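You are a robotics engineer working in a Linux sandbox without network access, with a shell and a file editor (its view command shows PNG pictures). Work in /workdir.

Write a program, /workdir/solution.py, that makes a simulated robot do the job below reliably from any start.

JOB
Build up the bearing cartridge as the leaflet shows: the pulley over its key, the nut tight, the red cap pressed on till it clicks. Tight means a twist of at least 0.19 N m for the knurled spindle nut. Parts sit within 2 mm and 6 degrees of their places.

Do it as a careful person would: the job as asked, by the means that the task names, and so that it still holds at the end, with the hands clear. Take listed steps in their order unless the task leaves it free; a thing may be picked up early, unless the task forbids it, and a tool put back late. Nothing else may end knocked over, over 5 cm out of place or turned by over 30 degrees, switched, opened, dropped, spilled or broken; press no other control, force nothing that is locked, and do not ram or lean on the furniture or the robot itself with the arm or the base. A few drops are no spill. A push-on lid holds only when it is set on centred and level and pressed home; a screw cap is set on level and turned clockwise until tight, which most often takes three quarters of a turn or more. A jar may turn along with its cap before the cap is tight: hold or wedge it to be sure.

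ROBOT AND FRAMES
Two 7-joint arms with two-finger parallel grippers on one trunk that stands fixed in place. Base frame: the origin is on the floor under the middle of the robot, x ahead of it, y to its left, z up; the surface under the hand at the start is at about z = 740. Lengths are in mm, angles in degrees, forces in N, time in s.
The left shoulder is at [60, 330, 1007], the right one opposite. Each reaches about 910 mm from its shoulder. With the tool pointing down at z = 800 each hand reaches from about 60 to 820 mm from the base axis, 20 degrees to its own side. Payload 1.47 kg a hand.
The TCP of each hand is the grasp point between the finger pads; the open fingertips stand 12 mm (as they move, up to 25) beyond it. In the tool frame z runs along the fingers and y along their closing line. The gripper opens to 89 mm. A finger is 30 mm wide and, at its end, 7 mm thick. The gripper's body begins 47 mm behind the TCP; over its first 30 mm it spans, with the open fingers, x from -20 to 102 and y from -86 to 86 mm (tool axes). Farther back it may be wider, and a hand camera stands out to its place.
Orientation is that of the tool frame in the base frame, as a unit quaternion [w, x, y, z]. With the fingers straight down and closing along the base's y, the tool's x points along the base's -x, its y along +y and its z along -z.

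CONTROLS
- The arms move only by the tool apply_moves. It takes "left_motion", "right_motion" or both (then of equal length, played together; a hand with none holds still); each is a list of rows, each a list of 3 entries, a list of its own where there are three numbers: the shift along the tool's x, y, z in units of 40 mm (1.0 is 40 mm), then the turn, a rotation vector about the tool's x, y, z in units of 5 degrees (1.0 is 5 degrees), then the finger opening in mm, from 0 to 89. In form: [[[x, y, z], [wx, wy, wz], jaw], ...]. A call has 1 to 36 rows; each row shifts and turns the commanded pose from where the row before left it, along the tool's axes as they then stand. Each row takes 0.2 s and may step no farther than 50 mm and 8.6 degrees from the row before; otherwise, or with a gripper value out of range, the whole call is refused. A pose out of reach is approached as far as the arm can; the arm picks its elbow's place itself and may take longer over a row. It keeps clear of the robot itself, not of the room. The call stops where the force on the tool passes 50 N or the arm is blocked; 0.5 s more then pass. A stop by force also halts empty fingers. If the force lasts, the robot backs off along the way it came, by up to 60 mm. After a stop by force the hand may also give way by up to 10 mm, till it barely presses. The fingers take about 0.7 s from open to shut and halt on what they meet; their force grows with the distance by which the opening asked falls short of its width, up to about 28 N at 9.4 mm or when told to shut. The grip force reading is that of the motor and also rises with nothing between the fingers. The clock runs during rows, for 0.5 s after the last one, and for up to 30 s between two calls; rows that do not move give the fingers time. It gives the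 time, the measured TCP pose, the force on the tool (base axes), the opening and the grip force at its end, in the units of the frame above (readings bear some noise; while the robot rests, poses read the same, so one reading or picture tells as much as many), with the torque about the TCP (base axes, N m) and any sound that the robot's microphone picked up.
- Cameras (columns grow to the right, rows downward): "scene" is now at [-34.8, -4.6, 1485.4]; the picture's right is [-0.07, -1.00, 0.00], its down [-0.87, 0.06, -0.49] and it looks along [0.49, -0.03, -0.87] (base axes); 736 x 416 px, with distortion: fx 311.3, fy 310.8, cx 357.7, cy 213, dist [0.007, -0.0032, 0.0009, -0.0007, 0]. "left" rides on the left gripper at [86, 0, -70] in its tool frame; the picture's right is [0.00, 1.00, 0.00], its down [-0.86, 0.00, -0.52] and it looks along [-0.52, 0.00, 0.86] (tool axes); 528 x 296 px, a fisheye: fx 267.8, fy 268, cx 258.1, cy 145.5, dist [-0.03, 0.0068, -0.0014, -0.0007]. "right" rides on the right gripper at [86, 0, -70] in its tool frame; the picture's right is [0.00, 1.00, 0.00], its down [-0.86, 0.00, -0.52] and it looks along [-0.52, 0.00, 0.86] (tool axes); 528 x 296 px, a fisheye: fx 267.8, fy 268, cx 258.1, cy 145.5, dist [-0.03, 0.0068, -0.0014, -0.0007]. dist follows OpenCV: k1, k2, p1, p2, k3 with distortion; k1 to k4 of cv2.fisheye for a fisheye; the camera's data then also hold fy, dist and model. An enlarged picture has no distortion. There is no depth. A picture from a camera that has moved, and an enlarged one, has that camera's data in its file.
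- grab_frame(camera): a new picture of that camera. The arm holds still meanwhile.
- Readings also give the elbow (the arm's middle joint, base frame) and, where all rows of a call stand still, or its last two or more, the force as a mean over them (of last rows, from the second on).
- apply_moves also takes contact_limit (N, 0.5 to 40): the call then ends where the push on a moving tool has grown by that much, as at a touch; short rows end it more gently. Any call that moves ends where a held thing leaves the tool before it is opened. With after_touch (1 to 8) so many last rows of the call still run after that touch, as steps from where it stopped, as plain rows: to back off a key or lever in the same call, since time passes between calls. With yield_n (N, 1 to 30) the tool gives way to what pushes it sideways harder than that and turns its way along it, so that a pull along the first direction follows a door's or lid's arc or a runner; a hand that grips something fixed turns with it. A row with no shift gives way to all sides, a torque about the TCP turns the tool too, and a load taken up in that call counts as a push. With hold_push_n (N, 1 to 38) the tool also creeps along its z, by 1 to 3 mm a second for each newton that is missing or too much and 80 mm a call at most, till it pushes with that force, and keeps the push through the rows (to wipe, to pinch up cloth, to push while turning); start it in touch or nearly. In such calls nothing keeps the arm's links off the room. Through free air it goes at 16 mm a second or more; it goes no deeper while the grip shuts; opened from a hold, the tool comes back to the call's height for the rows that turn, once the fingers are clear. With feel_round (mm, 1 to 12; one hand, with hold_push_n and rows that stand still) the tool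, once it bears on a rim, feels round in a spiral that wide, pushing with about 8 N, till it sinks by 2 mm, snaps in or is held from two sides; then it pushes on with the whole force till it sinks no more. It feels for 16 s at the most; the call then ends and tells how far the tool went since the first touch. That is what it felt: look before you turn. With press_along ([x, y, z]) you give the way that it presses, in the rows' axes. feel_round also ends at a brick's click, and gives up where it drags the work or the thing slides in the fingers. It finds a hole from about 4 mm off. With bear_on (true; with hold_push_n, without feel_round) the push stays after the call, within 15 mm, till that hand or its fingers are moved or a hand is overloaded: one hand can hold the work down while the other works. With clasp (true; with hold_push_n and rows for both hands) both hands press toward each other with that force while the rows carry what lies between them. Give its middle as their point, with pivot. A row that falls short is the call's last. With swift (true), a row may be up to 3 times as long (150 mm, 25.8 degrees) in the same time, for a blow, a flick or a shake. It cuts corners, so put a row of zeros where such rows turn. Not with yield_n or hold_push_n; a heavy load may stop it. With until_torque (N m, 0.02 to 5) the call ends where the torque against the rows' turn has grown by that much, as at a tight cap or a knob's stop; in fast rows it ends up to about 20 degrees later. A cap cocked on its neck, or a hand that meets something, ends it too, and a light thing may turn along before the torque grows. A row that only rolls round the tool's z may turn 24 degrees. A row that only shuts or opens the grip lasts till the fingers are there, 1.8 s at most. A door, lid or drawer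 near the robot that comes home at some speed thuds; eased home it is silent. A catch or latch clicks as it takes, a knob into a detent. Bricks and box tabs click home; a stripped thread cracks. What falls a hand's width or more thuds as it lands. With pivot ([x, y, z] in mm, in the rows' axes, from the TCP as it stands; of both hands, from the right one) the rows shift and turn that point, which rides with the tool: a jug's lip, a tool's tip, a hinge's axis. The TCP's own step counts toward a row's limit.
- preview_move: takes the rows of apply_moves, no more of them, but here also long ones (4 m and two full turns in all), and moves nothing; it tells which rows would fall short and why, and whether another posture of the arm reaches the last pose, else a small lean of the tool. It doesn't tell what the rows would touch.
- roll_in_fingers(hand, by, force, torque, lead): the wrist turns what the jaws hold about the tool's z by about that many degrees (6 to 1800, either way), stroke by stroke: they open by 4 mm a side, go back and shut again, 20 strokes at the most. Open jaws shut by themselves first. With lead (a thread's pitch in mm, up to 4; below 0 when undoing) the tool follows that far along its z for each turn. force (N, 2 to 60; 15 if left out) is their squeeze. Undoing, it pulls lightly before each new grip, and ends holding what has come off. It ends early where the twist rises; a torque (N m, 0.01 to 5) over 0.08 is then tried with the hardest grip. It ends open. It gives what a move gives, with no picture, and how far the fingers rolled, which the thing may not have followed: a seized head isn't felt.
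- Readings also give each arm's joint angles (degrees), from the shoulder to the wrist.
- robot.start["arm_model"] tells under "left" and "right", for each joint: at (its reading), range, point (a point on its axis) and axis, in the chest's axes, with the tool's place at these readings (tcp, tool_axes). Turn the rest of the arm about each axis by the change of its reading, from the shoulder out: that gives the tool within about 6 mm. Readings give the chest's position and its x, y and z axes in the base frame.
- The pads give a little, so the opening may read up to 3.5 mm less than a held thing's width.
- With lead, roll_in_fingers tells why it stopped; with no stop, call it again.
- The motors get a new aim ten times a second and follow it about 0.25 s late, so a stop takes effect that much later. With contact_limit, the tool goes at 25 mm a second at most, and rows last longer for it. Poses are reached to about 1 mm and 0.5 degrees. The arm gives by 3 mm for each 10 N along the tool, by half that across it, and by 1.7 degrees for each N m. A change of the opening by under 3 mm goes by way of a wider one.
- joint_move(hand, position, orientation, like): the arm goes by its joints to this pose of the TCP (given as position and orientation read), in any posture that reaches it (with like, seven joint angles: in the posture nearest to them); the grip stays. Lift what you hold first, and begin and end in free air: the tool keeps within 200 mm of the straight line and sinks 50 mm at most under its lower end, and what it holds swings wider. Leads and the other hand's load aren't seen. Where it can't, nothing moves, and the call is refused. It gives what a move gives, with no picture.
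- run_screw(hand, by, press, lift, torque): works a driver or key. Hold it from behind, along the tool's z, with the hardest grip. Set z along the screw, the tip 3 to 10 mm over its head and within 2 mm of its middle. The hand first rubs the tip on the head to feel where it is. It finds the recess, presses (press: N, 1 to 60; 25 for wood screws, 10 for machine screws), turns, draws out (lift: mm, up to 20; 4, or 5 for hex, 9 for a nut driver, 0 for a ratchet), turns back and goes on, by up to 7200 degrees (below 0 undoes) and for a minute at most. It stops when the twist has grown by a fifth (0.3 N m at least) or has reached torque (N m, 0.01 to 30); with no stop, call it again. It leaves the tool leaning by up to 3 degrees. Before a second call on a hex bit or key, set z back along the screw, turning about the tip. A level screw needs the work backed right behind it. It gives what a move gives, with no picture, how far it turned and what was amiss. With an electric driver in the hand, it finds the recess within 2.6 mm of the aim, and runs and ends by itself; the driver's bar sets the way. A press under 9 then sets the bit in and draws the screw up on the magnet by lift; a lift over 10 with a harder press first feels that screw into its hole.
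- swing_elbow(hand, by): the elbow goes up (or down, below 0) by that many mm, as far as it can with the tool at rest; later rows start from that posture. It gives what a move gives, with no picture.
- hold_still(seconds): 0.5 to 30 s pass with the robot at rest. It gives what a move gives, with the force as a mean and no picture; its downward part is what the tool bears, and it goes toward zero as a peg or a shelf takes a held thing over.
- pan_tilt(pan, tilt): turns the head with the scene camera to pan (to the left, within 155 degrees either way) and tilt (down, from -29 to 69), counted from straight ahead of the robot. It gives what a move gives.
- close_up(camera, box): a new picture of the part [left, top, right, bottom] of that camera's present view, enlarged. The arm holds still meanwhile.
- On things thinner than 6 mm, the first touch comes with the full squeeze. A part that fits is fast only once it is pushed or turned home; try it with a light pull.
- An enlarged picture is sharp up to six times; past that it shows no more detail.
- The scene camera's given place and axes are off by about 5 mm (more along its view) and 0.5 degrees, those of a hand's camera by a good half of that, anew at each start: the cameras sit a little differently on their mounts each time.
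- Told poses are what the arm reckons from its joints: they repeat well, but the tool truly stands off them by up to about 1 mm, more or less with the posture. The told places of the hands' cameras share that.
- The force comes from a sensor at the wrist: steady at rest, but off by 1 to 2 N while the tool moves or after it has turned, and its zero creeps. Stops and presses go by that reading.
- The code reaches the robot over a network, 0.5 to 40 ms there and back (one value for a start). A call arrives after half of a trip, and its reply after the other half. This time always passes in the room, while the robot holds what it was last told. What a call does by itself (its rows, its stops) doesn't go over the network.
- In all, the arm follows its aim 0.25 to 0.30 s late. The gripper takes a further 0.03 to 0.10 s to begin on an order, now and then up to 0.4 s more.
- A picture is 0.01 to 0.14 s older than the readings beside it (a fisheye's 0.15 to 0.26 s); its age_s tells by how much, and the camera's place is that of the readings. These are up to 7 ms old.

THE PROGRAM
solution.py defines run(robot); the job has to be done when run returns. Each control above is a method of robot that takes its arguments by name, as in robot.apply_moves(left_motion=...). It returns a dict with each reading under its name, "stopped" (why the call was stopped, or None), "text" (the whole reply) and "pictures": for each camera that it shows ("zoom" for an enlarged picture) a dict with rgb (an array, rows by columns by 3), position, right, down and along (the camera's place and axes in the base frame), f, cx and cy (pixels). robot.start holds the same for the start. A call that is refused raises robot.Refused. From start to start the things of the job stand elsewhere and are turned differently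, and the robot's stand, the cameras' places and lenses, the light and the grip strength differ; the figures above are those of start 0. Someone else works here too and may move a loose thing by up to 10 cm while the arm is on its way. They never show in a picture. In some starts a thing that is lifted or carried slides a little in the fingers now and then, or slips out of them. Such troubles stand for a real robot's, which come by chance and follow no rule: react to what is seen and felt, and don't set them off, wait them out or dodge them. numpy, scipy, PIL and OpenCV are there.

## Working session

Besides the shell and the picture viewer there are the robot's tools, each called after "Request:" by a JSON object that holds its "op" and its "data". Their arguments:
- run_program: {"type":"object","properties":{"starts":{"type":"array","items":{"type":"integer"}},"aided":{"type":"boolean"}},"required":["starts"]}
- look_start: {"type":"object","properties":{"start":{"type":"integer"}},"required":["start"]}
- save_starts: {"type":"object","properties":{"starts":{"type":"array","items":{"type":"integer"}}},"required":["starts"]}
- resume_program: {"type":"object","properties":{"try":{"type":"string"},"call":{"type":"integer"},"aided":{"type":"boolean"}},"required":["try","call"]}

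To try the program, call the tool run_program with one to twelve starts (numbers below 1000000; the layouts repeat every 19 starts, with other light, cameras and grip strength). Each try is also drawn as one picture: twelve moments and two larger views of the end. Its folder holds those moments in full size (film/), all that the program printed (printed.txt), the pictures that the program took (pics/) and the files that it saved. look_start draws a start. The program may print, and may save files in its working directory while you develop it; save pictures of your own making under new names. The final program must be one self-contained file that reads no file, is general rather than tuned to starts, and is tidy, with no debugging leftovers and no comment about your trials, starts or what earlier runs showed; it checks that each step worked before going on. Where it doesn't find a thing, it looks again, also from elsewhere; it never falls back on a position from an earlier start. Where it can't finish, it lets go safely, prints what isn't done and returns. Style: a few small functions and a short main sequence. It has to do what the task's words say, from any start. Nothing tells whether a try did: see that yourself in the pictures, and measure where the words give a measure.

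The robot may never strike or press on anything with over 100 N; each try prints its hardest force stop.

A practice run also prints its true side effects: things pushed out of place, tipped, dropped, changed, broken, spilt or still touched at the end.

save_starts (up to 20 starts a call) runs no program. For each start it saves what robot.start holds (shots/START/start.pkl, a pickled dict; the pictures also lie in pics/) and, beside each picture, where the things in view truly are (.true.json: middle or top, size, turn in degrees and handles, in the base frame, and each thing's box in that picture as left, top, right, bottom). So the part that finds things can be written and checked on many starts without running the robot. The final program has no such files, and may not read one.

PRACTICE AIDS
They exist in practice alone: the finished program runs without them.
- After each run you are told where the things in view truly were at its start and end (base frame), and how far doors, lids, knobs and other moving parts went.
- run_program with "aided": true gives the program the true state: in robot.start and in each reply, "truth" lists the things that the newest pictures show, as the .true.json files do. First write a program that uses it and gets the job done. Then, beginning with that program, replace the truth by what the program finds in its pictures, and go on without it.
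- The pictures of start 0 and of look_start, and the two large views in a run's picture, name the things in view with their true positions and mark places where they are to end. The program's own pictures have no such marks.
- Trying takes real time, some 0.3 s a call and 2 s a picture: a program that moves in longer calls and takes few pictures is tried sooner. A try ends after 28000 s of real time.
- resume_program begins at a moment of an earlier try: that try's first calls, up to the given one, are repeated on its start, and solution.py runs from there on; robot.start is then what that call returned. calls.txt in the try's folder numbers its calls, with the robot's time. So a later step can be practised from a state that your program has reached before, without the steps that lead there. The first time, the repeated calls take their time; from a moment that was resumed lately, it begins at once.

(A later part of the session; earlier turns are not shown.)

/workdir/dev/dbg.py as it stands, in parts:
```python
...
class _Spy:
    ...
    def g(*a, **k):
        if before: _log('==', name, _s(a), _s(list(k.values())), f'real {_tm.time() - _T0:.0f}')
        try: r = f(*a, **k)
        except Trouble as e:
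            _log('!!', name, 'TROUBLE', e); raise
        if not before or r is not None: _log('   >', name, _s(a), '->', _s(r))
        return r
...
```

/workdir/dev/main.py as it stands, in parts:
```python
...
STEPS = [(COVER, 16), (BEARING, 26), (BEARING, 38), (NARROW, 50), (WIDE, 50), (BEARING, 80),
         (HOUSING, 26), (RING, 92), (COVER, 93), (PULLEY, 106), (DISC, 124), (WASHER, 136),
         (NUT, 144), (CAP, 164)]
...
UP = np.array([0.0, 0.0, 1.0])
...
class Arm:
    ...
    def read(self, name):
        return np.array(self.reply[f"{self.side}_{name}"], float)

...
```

```bash
cd /workdir/dev && cat dbg.py mk.py ld.py; cat ../show.sh ../p.sh; cat fk.py; ls ../runs | tail -30
```

```text
# ======================= debug tail
import pickle as _pk, time as _tm, traceback as _tb, base64 as _b64
np.set_printoptions(precision=1, suppress=True, linewidth=220)
_LOG = open('log.txt', 'w')
def _log(*a): print(*a, file=_LOG, flush=True)
def _s(v):
    if isinstance(v, Kind): return v.name
    if isinstance(v, Arm): return v.side
    if isinstance(v, dict): return 'pic' if 'rgb' in v else 'dict'
    if isinstance(v, (float, np.floating)): return f'{v:.2f}'
    if isinstance(v, (tuple, list)): return '(' + ' '.join(_s(x) for x in v[:16]) + ')'
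    if isinstance(v, np.ndarray): return str(v) if v.size < 8 else 'arr'
    if isinstance(v, Cell): return ''
    return str(v)
class _Spy:
    def __init__(s, r): s._r = r; s.start = r.start; s.Refused = r.Refused; s.n = 0; s.npic = 0; s.seen = {}
    def __getattr__(s, name):
        f = getattr(s._r, name)
        def call(**kw):
            s.n += 1
            side = kw.get('hand') or ('left' if 'left_motion' in kw else 'right' if 'right_motion' in kw else None)
            o = {k: (len(v) if 'motion' in k else v) for k, v in kw.items() if k not in ('hand', 'orientation', 'like', 'box', 'position')}
            try: r = f(**kw)
            except s._r.Refused as e:
                _log(f'  #{s.n} {name} {o} REFUSED {e}'); raise
            t = f"  #{s.n} {name[:10]} {' '.join(f'{k[:7]}={v}' for k, v in o.items())} t={r.get('time', 0):.0f}"
            if side and side + '_position' in r:
                g = lambda k: np.array(r[side + '_' + k])
                t += f" p{g('position')} F{g('wrist_force')} w{g('width')} g{g('grip_force')}"
                if name != 'apply_moves' or len(kw[side + '_motion']) > 8: t += f" q{g('joint angles').round().astype(int)}"
            if r.get('stopped'): t += ' STOP ' + str(r['stopped']).split('):')[-1].split(';')[0].replace('the force on the tool changed by as much as was asked','touch')
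            for l in r['text'].splitlines():
                if 'heard' in l or (name in ('roll_in_fingers', 'preview_move') or 'hold_push_n' in kw or 'until_torque' in kw) and not l.startswith(('left', 'right', 'chest', 'head', 'time', 'truth')) or 'until_torque' in kw and l.startswith(side + '_wrist_t'): t += ' | ' + l[:400]
            if name != 'close_up': _log(t)
            else: s.npic += 1
            if name == 'close_up':
                for th in (r.get('truth') or []):
                    key = (th['name'], tuple(th['centre']), th.get('tilt'))
                    if key not in s.seen: s.seen[key] = 1; _log('      truth', th['name'], th['centre'], th.get('yaw'), th.get('tilt'))
            return r
        return call
def _wrap(owner, name, before=False):
    f = owner[name] if isinstance(owner, dict) else getattr(owner, name)
    def g(*a, **k):
        if before: _log('==', name, _s(a), _s(list(k.values())), f'real {_tm.time() - _T0:.0f}')
        try: r = f(*a, **k)
        except Trouble as e:
            _log('!!', name, 'TROUBLE', e); raise
        if not before or r is not None: _log('   >', name, _s(a), '->', _s(r))
        return r
    owner.__setitem__(name, g) if isinstance(owner, dict) else setattr(owner, name, g)
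for _n in 'locate locate_fallen key_direction keyway_direction plan_detour'.split():
    if _n in globals(): _wrap(globals(), _n)
for _n in 'calibrate approach grasp line_up set_down slide_on screw_on press_on mount stand_up'.split():
    if _n in globals(): _wrap(globals(), _n, True)
for _n in 'find_on_spindle look_from_side find_fallen'.split():
    if hasattr(Cell, _n): _wrap(Cell, _n)
_T0 = _tm.time()
_find = find_parts
def find_parts(pics, kinds):
    r = _find(pics, kinds)
    _log('   finds', ' '.join(f"{k.name.replace(' ', '_')}:{v:.2f}@{p[0]:.0f},{p[1]:.0f}" for v, k, p in r))
    return r
_survey = Cell.survey
def _sv(c, wanted):
    _pk.dump(({k: v for k, v in vars(c).items() if k not in ('robot', 'arms', 'parts', 'clutter')}, [{k: v for k, v in vars(a).items() if k not in ('robot', 'reply')} for a in c.arms]), open('state.pkl', 'wb'))
    _log('== survey', len(wanted), 'after call', c.robot.n, [(a.foot, a.camera_error) for a in c.arms] if len(wanted) == 14 else '')
    return _survey(c, wanted)
Cell.survey = _sv
_run = run
def run(robot):
    robot = _Spy(robot)
    try:
        if 'RESUME' in globals():
            c, arms = _pk.loads(_b64.b64decode(STATE))
            robot.start = {**robot.start, **robot.hold_still(seconds=0.5), 'pictures': {a['side']: a['lens'] for a in arms}}
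            cell = Cell(robot); vars(cell).update(c)
            for a, v in zip(cell.arms, arms): vars(a).update(v)
            RESUME(cell)
        else: _run(robot)
    except Exception:
        print(_tb.format_exc()[-900:]); _log(_tb.format_exc())
    _log('END real', _tm.time() - _T0)
"""mk.py [run folder, resume script]: builds ../solution.py with the debug tail"""
import sys, base64, pickle, numpy as np
s=open('/workdir/dev/main.py').read()+open('/workdir/dev/dbg.py').read()
if len(sys.argv)>2:
    c,arms=pickle.load(open(f'/workdir/runs/{sys.argv[1]}/state.pkl','rb'))
    def thin(p): return {**p,'rgb':np.zeros(p['rgb'].shape[:2]+(0,),np.uint8)}
    c['view']=thin(c['view'])
    for a in arms: a['lens']=thin(a['lens'])
    s+=f'\nSTATE={base64.b64encode(pickle.dumps((c,arms)))!r}\n'+open(sys.argv[2]).read()
elif len(sys.argv)>1: s+=open(sys.argv[1]).read()
open('/workdir/solution.py','w').write(s)
import json, glob, numpy as np
from PIL import Image
def load(run):
    """call number -> loader of its picture"""
    files=sorted(glob.glob(f'/workdir/runs/{run}/pics/*.json'),key=lambda f:int(f.split('/')[-1].split('_')[0]))[3:]
    calls=[int(l.split()[0]) for l in open(f'/workdir/runs/{run}/calls.txt') if l.split()[3] in('close_up','grab_frame')]
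    return dict(zip(calls,files))
def pic(f):
    d=json.load(open(f)); d={k:(np.array(v) if isinstance(v,list) else v) for k,v in d.items()}
    d['rgb']=np.array(Image.open(f[:-4]+'png').convert('RGB')); return d
#!/bin/bash
# digest of run logs: show.sh [-v] folders
cd /workdir/runs && python3 - "$@" <<'PY'
import re,sys,glob
V='-v' in sys.argv
nums=lambda l:[[float(x) for x in g.split()] for g in re.findall(r'\[([-\d. e+]*?)\]',l)]
for run in [r for a in sys.argv[1:] if a!='-v' for r in sorted(glob.glob(a))]:
    out=[];cur='';odd=False;started=False;last=''
    L=open(run+'/log.txt').read().splitlines()
    for i,l in enumerate(L):
        if l.startswith('=='): last=l.split()[1]
        if l.startswith('== mount'):
            if odd or V: out.append(cur)
            cur='  '+re.search(r'\( (.*?) \d',l)[1].replace(' spacer','').split()[-1]; odd=False; started=True
        elif l.startswith('== survey'): cur+='#'+l.split()[5]
        elif l.startswith('== approach'): m=l.split('((')[1].split(); cur+=f' {m[1][0]}{m[3]}/{float(m[0]):.0f}'; odd|=float(m[0])<6
        elif l.startswith(('== set_down','== stand_up')): cur+=' '+last.upper(); odd=True
        elif '> look_from_side' in l: cur+=' SIDE'; odd|=not out
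        elif not started: pass
        elif '> locate_fallen' in l: cur+=' fallen'+l.split('->')[1]
        elif '> locate (pic spindle tip' in l:
            a,b=nums(l); f=float(l.split()[-1][:-1]); bad=max(abs(b[0]-a[0]),abs(b[1]-a[1]))>1 or f<.3
            if V or bad: cur+=f' tip({b[0]-a[0]:.1f},{b[1]-a[1]:.1f};{f})'; odd|=bad
        elif '> locate' in l and 'pic spindle [' not in l:
            f=float(l.split()[-1][:-1]); lean=float(l.split()[-2]); a,b=nums(l)[0],nums(l)[-1]
            scene='find_on' in ''.join(L[i+1:i+3]); bad=f<(.2 if scene else .3) or abs(lean)>3 or (last=='line_up' and not scene and max(abs(x-y) for x,y in zip(a,b))>3)
            if V or bad: cur+=f' {"s" if scene else "h" if last=="line_up" else "f"}{f}'+(f'/{lean:.0f}°dz{b[2]-a[2]:.1f}' if lean else ''); odd|=bad
        elif '> find_on_spindle' in l:
            e=None if 'None' in l else round(nums(l)[0][2]-740.2-float(l.split(')')[0].split()[-1]),1); cur+=f' seat{e}'; odd|=e is None or abs(e)>2.5
        elif l.startswith('!!') and not L[i-1].startswith('!!'): cur+=' !!'+l.split('TROUBLE')[1].split(':')[0]; odd=True
        elif l.startswith('  #'):
            n=l.split()[0]
            if 'STOP' in l: w=l.split('STOP ')[1].split('|')[0].strip()[:30]; odd|=w!='touch' and 'roll' not in l or cur.endswith('T'); cur+=' T' if w=='touch' else f' [{w}{n}]'
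            if 'heard' in l: cur+=' <'+l.split('heard')[1][2:22]+n+'>'; odd|='click' not in l
            if 'REFUSED' in l: cur+=l[:200]; odd=True
        elif l.startswith('END'): cur+=' '+l[:13]
    print(run); print('\n'.join([o for o in out if o]+[cur]))
PY
#!/bin/bash
awk -v a=$2 -v b=$3 '/^  #/{n=substr($1,2)+0} n>=a&&n<=b' /workdir/runs/$1/log.txt | grep -v 'finds\|== survey' | sed 's/apply_move \(left_mo\|right_m\)=/m/; s/  */ /g; s/\[ /[/g; s/the commanded pose.*//; s/contact=/c/; s/ t=[0-9]*//; s/ g[0-9.]*\( \|$\)/ /' | cut -c1-${4:-170}; echo
"""batched kinematics"""
import numpy as np
AX=np.array([[0,0,-1],[0,1,0],[0,0,-1],[0,1,0],[0,0,-1],[0,1,0],[0,0,-1.]])
PT=np.array([[0,0,0],[0,0,0],[0,0,293],[52.5,0,293],[-25,0,635.5],[-25,0,635.5],[-101,0,732.6]])
TCP=np.array([-101,0,882.4]); TR=np.diag([-1,-1,1.])
from scipy.spatial.transform import Rotation as Rot
def fk(q):
    n=len(q); R=np.tile(np.eye(3),(n,1,1)); t=np.zeros((n,3)); A=[];P=[]
    for i in range(7):
        A.append(R@AX[i]); P.append(R@PT[i]+t)
        Ri=Rot.from_rotvec(np.outer(np.radians(q[:,i]),AX[i])).as_matrix()
        t=t+np.einsum('nij,nj->ni',R,PT[i]-Ri@PT[i]); R=R@Ri
    tcp=R@TCP+t; A=np.stack(A,1); P=np.stack(P,1)
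    J=np.concatenate([np.cross(A,tcp[:,None]-P)/300,A],2).transpose(0,2,1)
    return tcp,R@TR,J,P,A
def att(y,t): return Rot.from_euler('ZXY',np.stack([y,np.full_like(y,180),t],1),degrees=True).as_matrix()
def step(q,pos,R):
    for it in range(3):
        p,Rc,J,P,A=fk(q)
        e=np.concatenate([(pos-p)/300,Rot.from_matrix(R@Rc.transpose(0,2,1)).as_rotvec()],1)
        q=q+np.degrees(np.einsum('nji,nj->ni',J,np.linalg.solve(J@J.transpose(0,2,1)+1e-4*np.eye(6),e[...,None])[...,0]))
    return q,np.linalg.norm(fk(q)[0]-pos,axis=1)
def follow(way,q=None,n=16):
    """way: (N, legs, 5) of held point rel. to the shoulder; returns stats"""
    N=len(way); q=np.tile([0,-19,0,93.5,0,105.5,0.],(N,1)) if q is None else q; Q=[];E=[];Ps=[];As=[]
    for a,b in zip(way.transpose(1,0,2),way.transpose(1,0,2)[1:]):
        for s in np.arange(1,n+1)/n:
            p=a+(b-a)*s; R=att(p[:,3],p[:,4]); q,e=step(q,p[:,:3]-R@np.array([-15,0,22.]),R)
            f=fk(q); Q.append(q);E.append(e);Ps.append(f[3]);As.append(f[4])
    return np.stack(Q,1),np.stack(E,1),np.stack(Ps,1),np.stack(As,1)
002_start1
003_start1
004_start1
005_start1
006_start1
007_start12
007_start2
007_start6
008_start10
009_start3
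010_start16
011_start16
011_start8
012_start0
012_start1
012_start13
012_start15
012_start2
012_start5
012_start6
012_start8
```

```bash
cd /workdir && tail -5 dev/main.py; ./show.sh '012_*' | sed -E 's/( T){6,}/ T×many/g; s/ SIDE//2g' | cut -c1-260
```

```text
def run(robot):
    cell = Cell(robot)
    clear_hands(cell)
    cell.find_spindle()
    build(cell)
012_start0
  cover#45 l63/24 <thud#62> [the held thing left the tool#63] !! the left arm stopped s0.1 seatNone
  narrow#185 l63/23 [the held thing left the tool#202] !! the left arm stopped s0.14 seatNone
  bearing#288 l63/23 [the held thing left the tool#310] !! the left arm stopped s0.15 seatNone
  pulley#465 r25/22 SET_DOWN <thud#484> [the held thing left the tool#485] !! the right arm stopped s0.18 seat11.9
  pulley#490 l0/24 !! the toothed pulley is not well in the fingers s0.18 seat11.7
  pulley#510 l0/24 !! the toothed pulley is not well in the fingers s0.18 seat11.8
  pulley#527 l0/24 !! the toothed pulley is not well in the fingers s0.18 seat11.6
  pulley#543 l0/24 !! the toothed pulley is not well in the fingers s0.19 seat11.8
  pulley#561 l0/24 !! the toothed pulley is not well in the fingers s0.18 seat11.7 END real 938.
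012_start1
  cover#45 SIDE l63/24 seat1.3
  bearing#313 SIDE l0/23 SET_DOWN T l63/24 seat1.0
  ring#445 SIDE l0/8 SET_DOWN T l63/24 h0.6/7°dz-2.7 seat6.7
  ring#516 SIDE l63/24 T×many !! the brass ring catches on the spindle seat6.7
  ring#578 SIDE l63/24 T×many !! the brass ring catches on the spindle seat6.9
  ring#639 SIDE l63/24 T×many !! the brass ring catches on the spindle seat6.6
  ring#700 SIDE l63/24 T×many !! the brass ring catches on the spindle seat2.0
  washer#926 r0/23 T×many seat2.2
  nut#976 r0/23 T [the twist at the wrist rose to#1006] [the torque grew by the amount #1009] seat3.4
  cap#1017 l0/23 T×many <snap#1065> seat2.3 END real 2523
012_start13
  housing#281 r63/24 T×many !! the spindle housing catches on the spindle seat-2.2
  disc#476 SIDE r0/23 f0.29 tip(-0.5,-1.2;0.55) seat-1.0
  washer#516 SIDE r0/23 tip(0.4,-1.3;0.34) seat-1.1
  nut#559 SIDE l0/22 tip(-0.3,1.2;0.48) T [the twist at the wrist rose to#595] [the torque grew by the amount #598] seat-0.7
  cap#606 SIDE r0/7 h0.51/-1°dz-3.3 T×many !! the end cap catches on the spindle SET_DOWN T s0.14 seatNone
  cap#684 SIDE l0/8 <snap#720> seat-2.4 END real 1691
012_start15
  cover#45 SIDE l63/24 h0.59/1°dz-3.3 seat2.3
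  bearing#143 SIDE r63/23 h0.59/3°dz-1.4 seat1.3
  wide#233 SIDE l63/22 <thud#261> [the held thing left the tool#262] !! the left arm stopped s0.16 seat36.7
  wide#267 SIDE r63/24 !! the wide spacer is not well in the fingers s0.16 seatNone
  cover#482 SIDE l63/-4 seat1.2
  pulley#524 l0/22 T T T T seat2.1
  disc#578 r0/22 T T seat2.0
  nut#652 r0/22 [the held thing left the tool#672] <thud#672> !! the right arm stopped [the held thing left the tool#673] seat5.1
  nut#677 r0/22 !! the spindle nut is not well in the fingers seat5.1
  nut#693 r0/22 !! the spindle nut is not well in the fingers seat5.2
  nut#710 r0/22 !! the spindle nut is not well in the fingers seat5.2
  nut#727 r0/22 !! the spindle nut is not well in the fingers s0.19 seat5.1
  nut#746 r0/22 !! the spindle nut is not well in the fingers seat5.2 END real 1245
012_start2
  ring#330 l63/16 h0.63/10°dz-2.2 !! the brass ring has slid in the fingers SET_DOWN T seat3.5
  ring#363 l63/24 !! the brass ring is not well in the fingers seat3.3
  pulley#422 l0/22 T×many !! the toothed pulley catches on the spindle seat19.0
  pulley#495 l0/22 T×many !! the toothed pulley catches on the spindle seat18.8
  pulley#545 l0/22 T×many !! the toothed pulley catches on the spindle seat17.5
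  pulley#595 l0/22 T T T T seat0.5
  disc#627 l0/22 tip(-3.4,0.3;0.53) seat0.6
  washer#662 r0/22 SET_DOWN T l0/22 f0.06 !! the thrust washer is not where it was seen seat-5.1
  nut#700 l0/22 T [the twist at the wrist rose to#731] [the torque grew by the amount #734] seat3.0
  cap#742 l0/22 T×many <snap#789> seat2.0 END real 1936
012_start5
  cover#45 SIDE r63/24 seat2.2
  disc#523 SIDE l0/23 f0.29 seat1.5
  washer#566 SIDE r0/23 f0.07 !! the thrust washer is not where it was seen seat-4.7
  nut#591 SIDE r0/22 T [the twist at the wrist rose to#632] [the torque grew by the amount #635] seat2.5
  cap#643 SIDE l0/12 h0.44/-0°dz3.1 T×many <snap#687> seat1.5 END real 1534
012_start6
  cover#45 l63/21 h0.68/4°dz-2.2 tip(1.0,1.3;0.38) seat1.0
  bearing#86 l63/23 h0.63/4°dz-4.2 tip(-1.2,-0.5;0.54) seat-0.3
  bearing#126 l0/23 SET_DOWN T r63/22 seat-0.3
  wide#225 l63/20 tip(1.2,0.4;0.37) seat-0.3
  bearing#267 r0/22 SET_DOWN T r63/20 !! the right arm falls short s0.15 seatNone
  bearing#308 r63/19 !! the right arm falls short s0.14 seatNone
  bearing#329 r63/19 !! the right arm falls short s0.14 seatNone
  bearing#350 r63/19 !! the right arm falls short s0.14 seatNone
  bearing#371 r63/19 !! the right arm falls short s0.14 seatNone
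  bearing#392 r63/19 !! the right arm falls short s0.14 seatNone END real 692.
012_start8
  cover#45 l63/24 h0.68/0°dz-5.2 [the held thing left the tool#69] <thud#69> !! the bearing cover is not well in the fingers seat2.4
  bearing#75 l63/24 [the held thing left the tool#93] !! the left arm stopped s0.15 seatNone
  bearing#98 l63/24 T×many !! the ball bearing catches on the spindle seat0.8
  bearing#288 r63/18 [the arm was blocked (forearm o#298] !! the right arm stopped s0.16 seatNone
  bearing#304 r63/18 [the force on the tool passed i#314] !! the right arm stopped s0.16 seatNone
  bearing#320 r63/18 [the arm was blocked#330] !! the right arm stopped s0.16 seatNone
  bearing#336 r63/18 [the arm was blocked#346] !! the right arm stopped s0.16 seatNone
  bearing#352 r63/18 [the force on the tool passed i#362] !! the right arm stopped s0.16 seatNone
  bearing#368 r63/18 [the arm was blocked#378] !! the right arm stopped s0.16 seat-2.9
  housing#384 l63/22 <thud#401> [the held thing left the tool#402] !! the left arm stopped s0.15 seatNone
  pulley#523 r0/23 h0.38/-1°dz-7.0 seat0.8
  nut#647 r0/23 T [the twist at the wrist rose to#675] [the torque grew by the amount #678] seat3.0
  cap#686 r0/23 T×many <snap#736> seat2.1 END real 1608
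```

```bash
cd /workdir && ./p.sh 012_start1 480 545 200 | grep -v 'close_up' | head -120
```

```text
 #480 m15 c4 p[491. 180.4 766.5] F[0.2 -0.3 -0.1] w32.0 q[27 18 -8 132 4 31 -4] STOP touch
 #481 m1 p[490.9 180.4 766.4] F[-0.1 -0.1 -0.3] w43.5 
 #482 m7 p[490.4 181.5 958.8] F[-0.2 -0.1 -0.1] w43.5 
 #483 m6 p[419.8 65.9 1046.6] F[0.2 -0.3 0.1] w43.5 
 #484 joint_move p[401. 329.1 1219.6] F[0. 0. -0.3] w43.5 q[0 -19 0 94 0 105 0]
== approach ((24.03 left 52.86 63 15.23 63) brass ring [490.8 180.4 740.1]) () real 921
 #485 m11 p[428.4 81.2 1043.7] F[0.3 0.1 0.2] w45.4 q[2 -8 29 112 4 75 84]
 #486 m13 p[483.7 170.8 958.9] F[-0.1 0.4 0.2] w45.4 q[6 8 43 127 -67 83 134]
 > approach ((24.03 left 52.86 63 15.23 63) brass ring [490.8 180.4 740.1]) -> left
 #487 m4 p[482.6 168.9 857.2] F[0.2 0.1 0.1] w45.4 
 #488 m1 p[482.3 169.1 856.4] F[0. 0.1 0. ] w45.4 
 truth brass distance ring [491.0, 181.0, 747.0] -80.0 0
 > locate (pic brass ring [490.8 180.4 740.1] (12 12 0)) -> ([490.7 180.1 740.1] 0.00 0.60)
 #490 m3 p[482.2 170. 791.3] F[-0.6 0. 0.1] w45.4 
 #491 m1 p[482.1 170.1 791.5] F[-0.3 0.2 0.1] w45.4 
 > locate (pic brass ring [490.7 180.1 740.1] (5 5 0)) -> ([490.1 180. 740.1] 0.00 0.57)
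== grasp (left brass ring [490.1 180. 740.1]) () real 930
 #493 m1 p[483.1 169.8 788.1] F[0. 0.3 0.2] w45.4 
 #494 m1 p[481.8 169.1 789.1] F[-0.1 0.3 -0.8] w45.4 
 #495 m6 c5 p[482.1 169.9 766.1] F[0. 0. 0.] w45.4 
 #496 m1 p[482. 169.8 767.1] F[0. -0.4 -0.2] w45.4 
 #497 m1 p[481.9 169.7 767. ] F[-0.1 -0.7 -0.2] w32.0 
== line_up ( (24.03 left 52.86 63 15.23 63) brass ring) () real 934
 #498 m7 p[482.2 170.2 958.7] F[0. -0.3 -0.5] w32.0 
 #499 m8 p[480.9 3.7 957.4] F[0.1 -0.2 -0.6] w32.0 
 #500 m1 p[480.8 3.7 957.7] F[0.3 -0.3 -0.3] w32.0 
 truth brass distance ring [494.0, 7.0, 938.0] -117.0 0
 > locate (pic brass ring [493.4 7.2 931.2] (6 6 6)) -> ([496.2 7.5 928.5] 6.82 0.60)
 > locate (pic spindle tip [540.9 20.1 740.2] (4 4 0)) -> ([540.7 19.8 740.2] 0.00 0.41)
 #503 m2 p[529.3 16.8 962.5] F[-0.1 -0.7 -0.6] w32.0 
 #504 m1 p[528.5 16.9 951.2] F[0.3 -0.3 -0.3] w32.0 
 > line_up ( (24.03 left 52.86 63 15.23 63) brass ring) -> [540.7 19.8 740.2]
== slide_on (left brass ring [540.7 19.8 832.2]) () real 946
 #505 m7 c8 p[528.8 17.5 930.4] F[-0.3 -0.1 -0.8] w32.0 
 #506 m7 c8 p[528. 16.8 911. ] F[0. -0.2 -0.2] w32.0 
 #507 m7 c8 p[529. 17.2 890.7] F[-0.1 0.1 -0.3] w32.0 
 #508 m7 c8 p[529.6 16.8 872.6] F[-0.2 0.8 3.6] w32.0 
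 #509 m4 c8 p[530.1 17.4 861.8] F[2.9 -0.8 2.1] w32.0 
 #510 m1 p[527.3 17.7 860. ] F[-0.1 0. -0.2] w44.2 
 > mount ( brass ring 92 (bearing cover toothed pulley encoder disc thrust washer spindle nut end cap) None) -> True
 #511 m1 p[527.4 17.7 860.1] F[0. 0.2 -0.2] w44.2 
 #512 m4 p[526.9 17.2 962.9] F[-0.5 0. -0.2] w44.2 
 #513 m12 p[438.4 70.4 1047. ] F[0. -0.3 0. ] w44.2 q[1 -5 32 108 2 76 44]
 #514 joint_move p[399.6 330.3 1219.9] F[0.2 0. -0.3] w44.2 q[0 -19 0 94 0 105 0]
 #515 m1 p[400.2 -330. 1220.4] F[-0.9 0.4 0.1] w69.1 
 truth brass distance ring [541.0, 20.0, 839.0] -118.0 0
 > locate (pic spindle [540.8 20.4 740.1] (8 8 0)) -> ([540.6 20.5 740.1] 0.00 0.26)
 > locate (pic brass ring [540.6 20.5 872.1] (0 0 44.00)) -> ([540.6 20.5 838.9] 0.00 0.28)
 > find_on_spindle ( brass ring 92) -> [540.6 20.5 838.9]
== mount ( brass ring 92 (bearing cover toothed pulley encoder disc thrust washer spindle nut end cap) [540.6 20.5 838.9]) () real 970
 #521 m8 p[471. 189.5 1070.1] F[0.2 0. -0.3] w44.2 
 #522 m1 p[470.9 189.5 1070.1] F[0. -0.3 -0.3] w44.2 
 #526 m7 p[420.2 65.8 1020.8] F[0.3 -0.2 -0.4] w44.2 
 #527 joint_move p[399.9 329.8 1220.2] F[0. 0. -0.3] w44.2 q[0 -19 0 94 0 105 0]
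 > look_from_side ( left) -> (pic pic pic)
 #528 m9 p[470.6 -149.1 1069.4] F[-0.8 0.5 0.6] w69.1 q[4 -24 21 131 -2 50 26]
 #529 m1 p[470.6 -149.7 1070.4] F[-0.8 0.2 0.9] w69.1 
 #533 m6 p[420.4 -65.5 1019.6] F[-0.6 0.2 0.3] w69.4 
 #534 joint_move p[399.7 -330.5 1220.8] F[-0.8 0.4 0.6] w69.1 q[0 -19 0 94 0 105 0]
 > look_from_side ( right) -> (pic pic pic)
== approach ((24.03 left 15.22 63 15.23 63) brass ring [540.6 20.5 838.9]) () real 1001
 #535 m11 p[431.2 81. 1044.1] F[0.2 -0.1 -0.3] w46.1 q[2 -7 29 111 4 75 85]
 #536 m15 p[528.5 16.5 957.5] F[-0.1 -0.1 -0.3] w46.1 q[16 11 36 124 -89 60 126]
 > approach ((24.03 left 15.22 63 15.23 63) brass ring [540.6 20.5 838.9]) -> left
== grasp (left brass ring [540.9 20.1 839.9]) () real 1009
 #537 m3 p[527.7 17.4 889.2] F[0. -0.1 -0.2] w46.1 
 #538 m1 p[528.8 16.6 888.4] F[0.1 0. -0.4] w46.1 
 #539 m6 c5 p[528.4 16.6 866.4] F[-0.3 0. 0. ] w46.1 
 #540 m1 p[528.5 16.3 866.6] F[-0.3 0.1 0.2] w46.1 
 #541 m1 p[528.5 16.4 866.7] F[-0.5 0.4 0.3] w32.0 
== slide_on (left brass ring [540.9 20.1 832.2]) () real 1015
 #542 m4 c8 p[528.4 16.4 866.7] F[0. 0.4 0.6] w32.0 STOP touch
 #543 m1 p[528. 16.9 868.3] F[2.5 -1.7 -1.2] w32.0 
 #544 m4 c8 p[528.1 16.7 866.5] F[0. 0. 0.9] w32.0 STOP touch
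 #545 m1 p[528.4 16.7 868.2] F[0.3 -0.3 -0.9] w32.0 
```

```bash
cd /workdir/dev && cat > t13.py <<'E'
import re,glob,numpy as np
from main import *
K={k.name:k for k,_ in STEPS}
nums=lambda l:[np.array([float(x) for x in g.replace(',',' ').split()]) for g in re.findall(r'\[([-\d., e+]*?)\]',l)]
np.set_printoptions(precision=1,suppress=True)
for run in sorted(glob.glob('../runs/01[012]_*')):
    L=open(run+'/log.txt').read().splitlines(); last=''
    for i,l in enumerate(L):
        if l.startswith('=='): last=l.split()[1]
        if '(6 6 6)' in l:
            k=K[re.search(r'pic (.*?) \[',l)[1]]; a,b=nums(l); lean,fit=l[:-1].split()[-2:]
            tr=[t for t in L[i-4:i] if 'truth' in t and nums(t)[0][2]>920]
            if not tr: continue
            d=nums(tr[-1])[0]-k.height/2*UP-a; tilt=tr[-1].split()[-1]
            if abs(d).max()>1.6 or tilt!='0' or abs(float(lean))>2.5 or abs(b-a)[2]>2.2:
                print(run[8:],k.name,'true',d,tilt,'fit',b-a,lean,fit)
E
python3 t13.py; ls ../runs/012_start8; grep -h -m1 -A0 . ../runs/012_start8/printed.txt | head -3
```

```text
012_start0 bearing cover true [-0.3 -0.1 -0.8] 1 fit [ 0.5  0.7 -1.2] 0.60 0.65
012_start0 narrow spacer true [-0.9 -0.4  0.3] 1 fit [ 0.1  0.5 -0.5] 0.15 0.58
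012_start0 ball bearing true [-0.7 -0.9  0.6] 1 fit [ 0.4 -0.2  0.6] 0.22 0.64
012_start0 spindle housing true [ 0.3 -0.2  0.2] 1 fit [ 0.8 -0.2  0.2] 0.18 0.63
012_start0 brass ring true [0.3 0.1 0. ] 1 fit [-0.5  0.  -0.6] 0.93 0.65
012_start1 brass ring true [ 0.6 -0.2 -0.2] 0 fit [ 2.8  0.3 -2.7] 6.82 0.60
012_start1 toothed pulley true [-0.6 -0.9 -0.3] 1 fit [-0.3 -0.8 -0.6] 0.48 0.36
012_start1 encoder disc true [ 0.2 -0.4 -0.6] 1 fit [-0.4 -0.4 -0.4] 0.17 0.35
012_start1 thrust washer true [ 0.7 -0.7 -0.2] 0 fit [-1.9 -1.1 -2.3] -2.30 0.49
012_start13 bearing cover true [ 0.9 -1.2 -0.5] 1 fit [ 0.9  0.  -0.9] 0.22 0.63
012_start13 ball bearing true [ 0.5 -0.5  0.7] 1 fit [0.3 0.5 0.4] 0.87 0.62
012_start13 ball bearing true [-0.3 -0.3 -0.7] 1 fit [ 0.7  0.2 -0.8] 2.63 0.60
012_start13 narrow spacer true [ 0.2 -0.3  0.2] 0 fit [ 2.2  0.1 -1.8] 2.85 0.60
012_start13 ball bearing true [-0.3 -1.  -0.5] 1 fit [ 1.  -0.3 -1.1] 0.99 0.60
012_start13 thrust washer true [ 0.7 -0.2 -1.1] 1 fit [ 0.1  0.2 -2.1] -1.35 0.46
012_start13 spindle nut true [-0.3 -0.2 -0.5] 1 fit [ 0.1  0.5 -0.4] 0.30 0.46
012_start13 end cap true [-0.6  0.   0.3] 0 fit [-3.2 -2.  -3.3] -1.26 0.51
012_start13 end cap true [-0.9  0.2  0.2] 1 fit [ 1.4 -0.1  1.3] -1.30 0.51
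012_start15 bearing cover true [ 1.   0.7 -2.8] 1 fit [-0.2 -0.2 -3.3] 1.28 0.59
012_start15 ball bearing true [-0.1  0.2 -1.2] 1 fit [ 0.1 -0.1 -1.4] 3.42 0.59
012_start15 wide spacer true [ 0.4  0.2 -1. ] 1 fit [-0.2  0.5 -1.7] 0.52 0.56
012_start15 ball bearing true [ 1.3  0.  -1.7] 0 fit [ 0.1 -0.2 -2.3] 0.63 0.64
012_start2 ball bearing true [1.2 0.1 0.2] 0 fit [ 0.7 -0.4 -0.3] 2.60 0.60
012_start2 ball bearing true [1.3 0.2 0.4] 1 fit [ 0.7 -1.2 -0.1] 2.49 0.62
012_start2 brass ring true [ 0.6  1.3 -0.4] 0 fit [ 1.1 -2.4 -2.2] 9.97 0.63
012_start2 end cap true [ 1.8 -0.3  0. ] 1 fit [-1.5 -0.3 -2.2] 0.04 0.48
012_start5 ball bearing true [ 0.  -0.7 -0.4] 1 fit [ 0.2  0.7 -0.2] 1.49 0.58
012_start5 toothed pulley true [-0.3 -0.9 -0.5] 1 fit [ 0.6 -0.1  0.3] -0.27 0.37
012_start5 spindle nut true [-0.6 -0.5  0.6] 1 fit [-0.6 -0.1  0.2] 0.23 0.51
012_start5 end cap true [ 0.7 -1.1  0.2] 0 fit [ 4.6 -2.5  3.1] -0.05 0.44
012_start6 bearing cover true [-0.8  0.  -1.5] 3 fit [-0.5  0.5 -2.2] 3.85 0.68
012_start6 ball bearing true [ 0.6  3.1 -5. ] 3 fit [-0.1  2.7 -4.2] 3.58 0.63
012_start6 wide spacer true [-0.3 -0.1 -0.6] 1 fit [-0.2  0.1 -0.9] 0.51 0.58
012_start8 bearing cover true [ 0.1 -0.4 -5. ] 0 fit [-1.   0.4 -5.2] 0.32 0.68
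012_start8 brass ring true [ 0.6 -0.6  0.5] 1 fit [ 0.4 -0.3  0.1] -0.64 0.64
012_start8 bearing cover true [0.5 0.9 0.4] 1 fit [-0.2  1.  -0.3] -0.23 0.68
012_start8 toothed pulley true [ 0.5 -0.2 -6.2] 1 fit [ 0.1 -0.2 -7. ] -1.10 0.38
012_start8 encoder disc true [-0.3 -0.6  0.1] 1 fit [-0.9 -1.  -1.8] 1.92 0.34
012_start8 end cap true [ 0.8 -0.1  0.5] 0 fit [-2.5 -2.  -3. ] -0.44 0.50
calls.txt
film
film.png
log.txt
pics
printed.txt
solution.py
state.pkl
Step 1: the bearing cover is not well in the fingers.
```

```bash
cd /workdir && grep -m2 'key_dir\|truth.*spindle \[' runs/012_start2/log.txt | cut -c1-200; ./p.sh 012_start2 430 494 150 | grep -v 'close_up' | head -100
```

```text
      truth upright spindle [641.0, 120.0, 828.0] -90.0 0
   > key_direction ((pic pic pic pic pic pic pic pic pic pic) [640.6 119.7 740.1]) -> 180.00
 #430 m1 p[573.3 307.6 855.8] F[0.5 0.6 -0.3] w66.4 
 > locate (pic toothed pulley [574. 308. 740.] (12 12 0)) -> ([575.6 306.2 740. ] 0.00 0.59)
 #432 m3 p[575.5 306.1 792.5] F[0.5 0.5 -0.1] w66.4 
 #433 m1 p[575.3 306.2 792.6] F[0.5 0.8 -0.3] w66.4 
 > locate (pic toothed pulley [575.6 306.2 740. ] (5 5 0)) -> ([575.8 306.3 740. ] 0.00 0.52)
 > keyway_direction (pic [575.8 306.3 740. ]) -> 200.00
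 #435 m6 p[575.2 306.1 957.6] F[0.5 0.7 -0.2] w66.4 
 #436 m1 p[575.4 306.2 957.5] F[0.3 0.4 -0.2] w66.4 
 #437 m4 p[575.8 306. 855.4] F[0.4 0.5 -0.2] w66.4 
 #438 m1 p[575.7 306. 855.7] F[0.6 0.4 -0.2] w66.4 
 > locate (pic toothed pulley [575.8 306.3 740. ] (12 12 0)) -> ([575.7 306.3 740. ] 0.00 0.58)
 #440 m3 p[575.7 306.9 792.4] F[0.7 0.8 -0.1] w66.4 
 #441 m1 p[575.8 306.8 792.3] F[0.4 0.7 -0.1] w66.4 
 > locate (pic toothed pulley [575.7 306.3 740. ] (5 5 0)) -> ([576. 306.2 740. ] 0.00 0.52)
== grasp (left toothed pulley [576. 306.2 740. ]) () real 774
 #443 m1 p[576. 306. 790.1] F[0.5 0.6 -0.4] w66.4 
 #444 m7 c5 p[576. 306.4 765.8] F[0.1 0.2 0.2] w66.4 
 #445 m1 p[576.5 306.3 766.1] F[-0.4 0.1 -0.1] w66.4 
 #446 m1 p[576.3 306.2 765.4] F[0. -0.1 0. ] w52.0 
== line_up ( (22.41 left -2.45 0 -19.91 0) toothed pulley) () real 778
 #447 m7 p[575.4 305.4 958.4] F[-0.2 -0.2 -0.9] w52.0 
 #448 m6 p[581.1 140.2 957.1] F[0. -0.1 -0.8] w52.0 
 #449 m1 p[581.1 140.7 956.9] F[-0.2 0.2 -0.8] w52.0 
 truth toothed pulley [581.0, 141.0, 941.0] -87.0 0
 > locate (pic toothed pulley [581.2 140.7 931.2] (6 6 6)) -> ([580.7 140.2 931.5] 0.01 0.38)
 > keyway_direction (pic [580.7 140.2 931.5]) -> 183.00
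 > locate (pic spindle tip [640.4 119.3 740.1] (4 4 0)) -> ([640.6 119.2 740.1] 0.00 0.58)
 #452 m3 p[641.7 119.7 957. ] F[0.1 0.1 -0.3] w52.0 
 #453 m1 p[640.9 119.3 946.4] F[0.3 -0.1 -0.5] w52.0 
 #454 m1 p[641.5 120.6 944.8] F[0. -0.2 -0.3] w52.0 
 #455 m1 p[640.8 118.7 945.7] F[-0.2 0.1 -0.8] w52.0 
 #456 m1 p[641.5 120.1 944.6] F[0.1 0. -0.6] w52.0 
 > line_up ( (22.41 left -2.45 0 -19.91 0) toothed pulley) -> [640.6 119.2 740.1]
== slide_on (left toothed pulley [640.6 119.2 846.1]) () real 793
 #457 m7 c8 p[640.7 119.6 924.1] F[0.1 0.2 -0.7] w52.0 
 #458 m7 c8 p[641.3 119.7 903.9] F[0. 0.1 -0.7] w52.0 
 #459 m7 c8 p[641.4 119.6 897.8] F[-0.3 0.1 -0.5] w52.0 STOP touch
 #460 m1 p[641.3 119.4 900.6] F[0.1 -0.1 -0.7] w52.0 
 #461 m7 c8 p[640.9 119.7 886.5] F[1.8 -1.3 -2.9] w52.0 STOP touch
 #462 m1 p[641.2 119.8 887. ] F[2.1 -1.4 -5.9] w52.0 
 #463 m6 c8 p[641. 119.7 880.8] F[2.8 -0.8 -4.9] w52.0 STOP touch
 #464 m1 p[640.8 119.8 885.5] F[2.6 -0.5 -0.8] w52.0 
 #465 m6 c8 p[641. 119.7 884.8] F[0.7 -0.3 -0.2] w52.0 STOP touch
 #466 m2 p[641.2 120. 885.2] F[3.4 -0.8 -3.2] w52.0 
 #467 m6 c8 p[641.2 119.8 884.6] F[0.9 -0.1 0.2] w52.0 STOP touch
 #468 m2 p[641. 119.9 886.5] F[1.1 -0.6 -1. ] w52.0 
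 #469 m6 c8 p[640.6 119.7 885.1] F[0.5 -0.1 0.2] w52.0 STOP touch
 #470 m3 p[641. 119.8 886.2] F[3.4 -0.7 -2.1] w52.0 
 #471 m6 c8 p[641.1 119.8 885.5] F[0.8 -0.3 0.3] w52.0 STOP touch
 #472 m3 p[641. 119.8 887.4] F[0.6 -0.2 -1.3] w52.0 
 #473 m6 c8 p[640.9 119.7 885.9] F[0.5 -0.5 0.3] w52.0 STOP touch
 #474 m3 p[641.1 119.6 887.4] F[3. -0.1 -2.7] w52.0 
 #475 m6 c8 p[641.1 120.2 886. ] F[1.1 -0.1 0.1] w52.0 STOP touch
 #476 m4 p[640.8 119.6 887. ] F[0.7 -0.5 -1.3] w52.0 
 #477 m6 c8 p[640.8 119.6 886.7] F[-0.6 -0.2 -0.2] w52.0 STOP touch
 #478 m4 p[640.8 120. 888.3] F[2.5 -1.2 -1.1] w52.0 
 #479 m7 c8 p[641.2 120.3 886.8] F[0.7 -0.5 0.3] w52.0 STOP touch
 #480 m5 p[641.1 119.9 888.4] F[0.8 -2.1 -1. ] w52.0 
 #481 m7 c8 p[641. 119.8 887.6] F[-0.3 -0.8 0.5] w52.0 STOP touch
 #482 m5 p[640.8 119.9 888.4] F[2.9 -1.6 -1.3] w52.0 
 #483 m7 c8 p[641.1 120.2 887. ] F[0.6 -0.4 0.2] w52.0 STOP touch
 #484 m5 p[641.2 119.8 888.4] F[0.5 -0.5 -1.2] w52.0 
 #485 m7 c8 p[640.8 119.9 887.5] F[0.5 -0.1 0.5] w52.0 STOP touch
 #486 m6 p[641.1 120. 888.2] F[3. -1.3 -1.8] w52.0 
 #487 m7 c8 p[641.1 120.1 887.2] F[0.7 0.2 0.7] w52.0 STOP touch
 #488 m6 p[640.8 119.7 888.3] F[3.8 -0.5 -2.4] w52.0 
!! slide_on TROUBLE the toothed pulley catches on the spindle
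!! mount TROUBLE the toothed pulley catches on the spindle
 #489 m1 p[640.7 119.7 888.3] F[3.4 -0.4 -2.1] w52.0 
 #490 m1 p[640.7 119.8 889.2] F[0. 0.4 -0.2] w64.3 
 #491 m3 p[639.8 119.4 957.2] F[-0.1 0.1 -0.3] w64.3 
 #492 m9 p[420.2 66.5 1044.8] F[-0.3 0.1 -0.1] w64.3 q[14 -7 21 111 2 75 -19]
 #493 joint_move p[400.1 330.9 1220.4] F[-0.2 0.4 -0.2] w64.3 q[0 -19 0 94 0 105 0]
 #494 m1 p[400. -330.2 1220. ] F[1.9 0.8 -0.9] w59.2 
 truth spindle housing [640.0, 120.0, 799.0] -86.0 0
 truth toothed pulley [641.0, 120.0, 872.0] -104.0 2
 > locate (pic spindle [640.6 119.7 740.1] (8 8 0)) -> ([639.2 120.2 740.1] 0.00 0.20)
 > locate (pic toothed pulley [639.2 120.2 879.1] (0 0 37.00)) -> ([639.2 120.2 865.2] 0.00 0.28)
 > find_on_spindle ( toothed pulley 106) -> [639.2 120.2 865.2]
== mount ( toothed pulley 106 (encoder disc thrust washer spindle nut end cap) [639.2 120.2 865.2]) () real 917
== approach ((22.36 left -19.91 0 -19.91 0) toothed pulley [639.2 120.2 865.2]) () real 922
```

```bash
cd /workdir && ./p.sh 012_start2 500 530 120 | grep -v 'close_up' | tail -28; ./p.sh 012_start2 606 626 120 | tail -24;  ./p.sh 012_start15 556 612 120 | grep -A14 '== slide'
```

```text
 #505 m1 p[640.6 120. 891.7] F[0.2 0.1 0.3] w66.0 
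 #506 m1 p[640.6 118.4 893. ] F[0.2 -0.1 -0.1] w66.0 
 #507 m1 p[640.6 119.9 891.5] F[0.3 0.1 -0.3] w66.0 
 #508 m1 p[640.7 120.3 891.6] F[0.3 0.8 0.1] w52.0 
== slide_on (left toothed pulley [640.4 119.3 846.1]) () real 933
 #509 m7 c8 p[640.8 120.3 891.4] F[0.2 0.6 0.2] w52.0 STOP touch
 #510 m1 p[640.6 120. 892. ] F[-0.1 2.1 -2. ] w52.0 
 #511 m7 c8 p[640.7 120.3 891.3] F[-0.3 1.7 -0.1] w52.0 STOP touch
 #512 m1 p[640.7 120.1 891.7] F[0. 2.3 -3.3] w52.0 
 #513 m7 c8 p[640.8 120.3 891.4] F[-0.8 1.7 0. ] w52.0 STOP touch
 #514 m2 p[640.8 120.1 891.7] F[0.2 2.4 -2.8] w52.0 
 #515 m7 c8 p[640.6 120. 890.9] F[-0.6 1.9 0.1] w52.0 STOP touch
 #516 m2 p[640.9 119.9 891.5] F[0.2 2.7 -3.1] w52.0 
 #517 m7 c8 p[640.8 120.1 891.4] F[-0.9 1.7 0.1] w52.0 STOP touch
 #518 m3 p[641. 120.1 892. ] F[0.2 2.6 -1.6] w52.0 
 #519 m7 c8 p[640.5 120. 890.2] F[-0.9 2.8 -0.1] w52.0 STOP touch
 #520 m3 p[640.8 119.6 892. ] F[2.2 2.2 -0.3] w52.0 
 #521 m7 c8 p[640.8 119.9 891.3] F[0.1 1.7 0.1] w52.0 STOP touch
 #522 m3 p[641.1 119.9 892.6] F[3.3 1.4 -1.5] w52.0 
 #523 m7 c8 p[640.7 119.7 889.3] F[0. 1.3 -0.1] w52.0 STOP touch
 #524 m4 p[639.6 116.9 891.4] F[1.3 -2.3 0. ] w52.0 
 #525 m7 c8 p[639.7 116.9 891.3] F[0.5 -2.4 0.4] w52.0 STOP touch
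 #526 m4 p[639.8 116.9 892.4] F[2.1 -2.8 -1.9] w52.0 
 #527 m7 c8 p[639.7 117. 889. ] F[0.4 -2.8 0.5] w52.0 STOP touch
 #528 m5 p[639.3 119.2 890.6] F[-2.5 -1.5 -0.3] w52.0 
 #529 m7 c8 p[639.3 119.2 890.9] F[-0.4 -0.9 0. ] w52.0 STOP touch
 #530 m5 p[639.5 119.5 892.3] F[-0.4 -0.2 0. ] w52.0 

 #619 m3 p[640.4 118.9 873. ] F[0.2 -2.7 3.6] w52.4 
 #620 m1 c8 p[640.3 118.9 872.6] F[-0.5 -2.7 6.3] w52.4 
 #621 m1 p[640.2 118.9 872.6] F[-0.1 0. -0.2] w64.3 
 > mount ( toothed pulley 106 (encoder disc thrust washer spindle nut end cap) [635.8 118.6 863.7]) -> True
 #622 m1 p[640.3 118.9 872.6] F[-0.1 0.1 -0.3] w64.3 
 #623 m3 p[639.8 120.5 952.2] F[-0.1 -0.1 -0.5] w64.3 
 #624 m9 p[419.9 65.2 1044.3] F[0.1 -0.2 -0.3] w64.3 q[15 -7 20 111 2 75 -8]
 #625 joint_move p[400.1 328.5 1219.3] F[-0.2 0. -0.2] w64.3 q[-2 -19 1 94 0 105 0]
 #626 m1 p[399.8 -330.2 1219.9] F[1.8 0.7 -1.1] w59.2 
 truth bearing cover [638.0, 121.0, 838.0] 179.0 0
 truth ball bearing [638.0, 120.0, 784.0] 121.0 0
 truth ball bearing [638.0, 120.0, 772.0] -23.0 0
 truth narrow spacer [638.0, 120.0, 805.0] -160.0 0
 truth wide spacer [638.0, 120.0, 805.0] -18.0 0
 truth ball bearing [638.0, 120.0, 826.0] -28.0 0
 truth spindle housing [638.0, 120.0, 799.0] -75.0 0
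 truth bearing cover [638.0, 121.0, 761.0] 110.0 0
 truth toothed pulley [638.0, 120.0, 854.0] -81.0 0
 > locate (pic spindle [640.6 119.7 740.1] (8 8 0)) -> ([636. 120.6 740.1] 0.00 0.20)
 > locate (pic toothed pulley [636. 120.6 879.1] (0 0 37.00)) -> ([636. 120.6 846.7] 0.00 0.25)
 > find_on_spindle ( toothed pulley 106) -> [636. 120.6 846.7]
== mount ( encoder disc 124 (thrust washer spindle nut end cap) None) () real 1263
== approach ((22.41 left -30.73 0 -19.91 0) encoder disc [494. 72. 740.]) () real 1268

== slide_on (left toothed pulley [589.5 -29.8 846.2]) () real 962
 #560 m7 c8 p[589.7 -30.3 926.2] F[0.4 -0.2 -0.5] w52.0 
 #561 m7 c8 p[590.6 -30. 905.7] F[0.3 -0.1 -0.4] w52.0 
 #562 m7 c8 p[589.9 -30.1 898.4] F[-0.4 0.2 -0.7] w52.0 STOP touch
 #563 m1 p[591.3 -29.8 901.4] F[0. 0.1 -1. ] w52.0 
 #564 m7 c8 p[590. -29.9 898.9] F[0. 0. -1.1] w52.0 STOP touch
 #565 m1 p[591. -30.7 901.1] F[-0.2 -0.3 -1. ] w52.0 
 #566 m7 c8 p[590.8 -30.8 899.9] F[-0.6 0.7 -0.2] w52.0 STOP touch
 #567 m1 p[590.6 -29.8 902.4] F[-0.1 0.2 -0.9] w52.0 
 #568 m7 c8 p[591.3 -30. 899.2] F[-0.2 0. -0.7] w52.0 STOP touch
 #569 m1 p[588.8 -29.8 902. ] F[0.3 0. -0.7] w52.0 
 #570 m7 c8 p[589.8 -30. 883.2] F[2.4 -0.8 1.9] w52.0 
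 #571 m4 c8 p[590.1 -30.2 872.1] F[1.2 1.9 3.6] w52.0 
 #572 m1 p[590.1 -30.2 872.1] F[0. 0.3 -0.1] w64.4 
 > mount ( toothed pulley 106 (encoder disc thrust washer spindle nut end cap) None) -> True
--
== slide_on (right encoder disc [590.8 -30.4 864.1]) () real 1036
 #602 m7 c8 p[589.5 -31. 928.5] F[1.1 0.5 -0.9] w29.7 
 #603 m7 c8 p[589.7 -30.5 908.5] F[0.1 0. -0.7] w29.7 
 #604 m6 c8 p[590. -30.5 898.5] F[2.7 0.9 0.5] w29.7 STOP touch
 #605 m1 p[589.7 -30.5 899.1] F[6.7 3.6 -3.2] w29.7 
 #606 m3 c8 p[589.9 -30.4 898.5] F[5.8 1.4 5.1] w29.7 
 #607 m1 p[589.4 -31. 899. ] F[7.9 4.7 0.8] w29.7 
 #608 m3 c8 p[589.8 -30.7 898.6] F[0.6 0.6 0.8] w29.7 STOP touch
 #609 m1 p[589.7 -30.3 900.6] F[0.1 -0.6 -1. ] w29.7 
 #610 m3 c8 p[590.5 -30. 894.4] F[-0.7 -2. 3.7] w29.7 
 #611 m1 p[590.5 -30. 894.4] F[0.2 0.3 0.1] w41.2 
 > mount ( encoder disc 124 (thrust washer spindle nut end cap) None) -> True
 #612 m1 p[399.7 329.8 1219.9] F[0.4 0. 0. ] w64.4 
```

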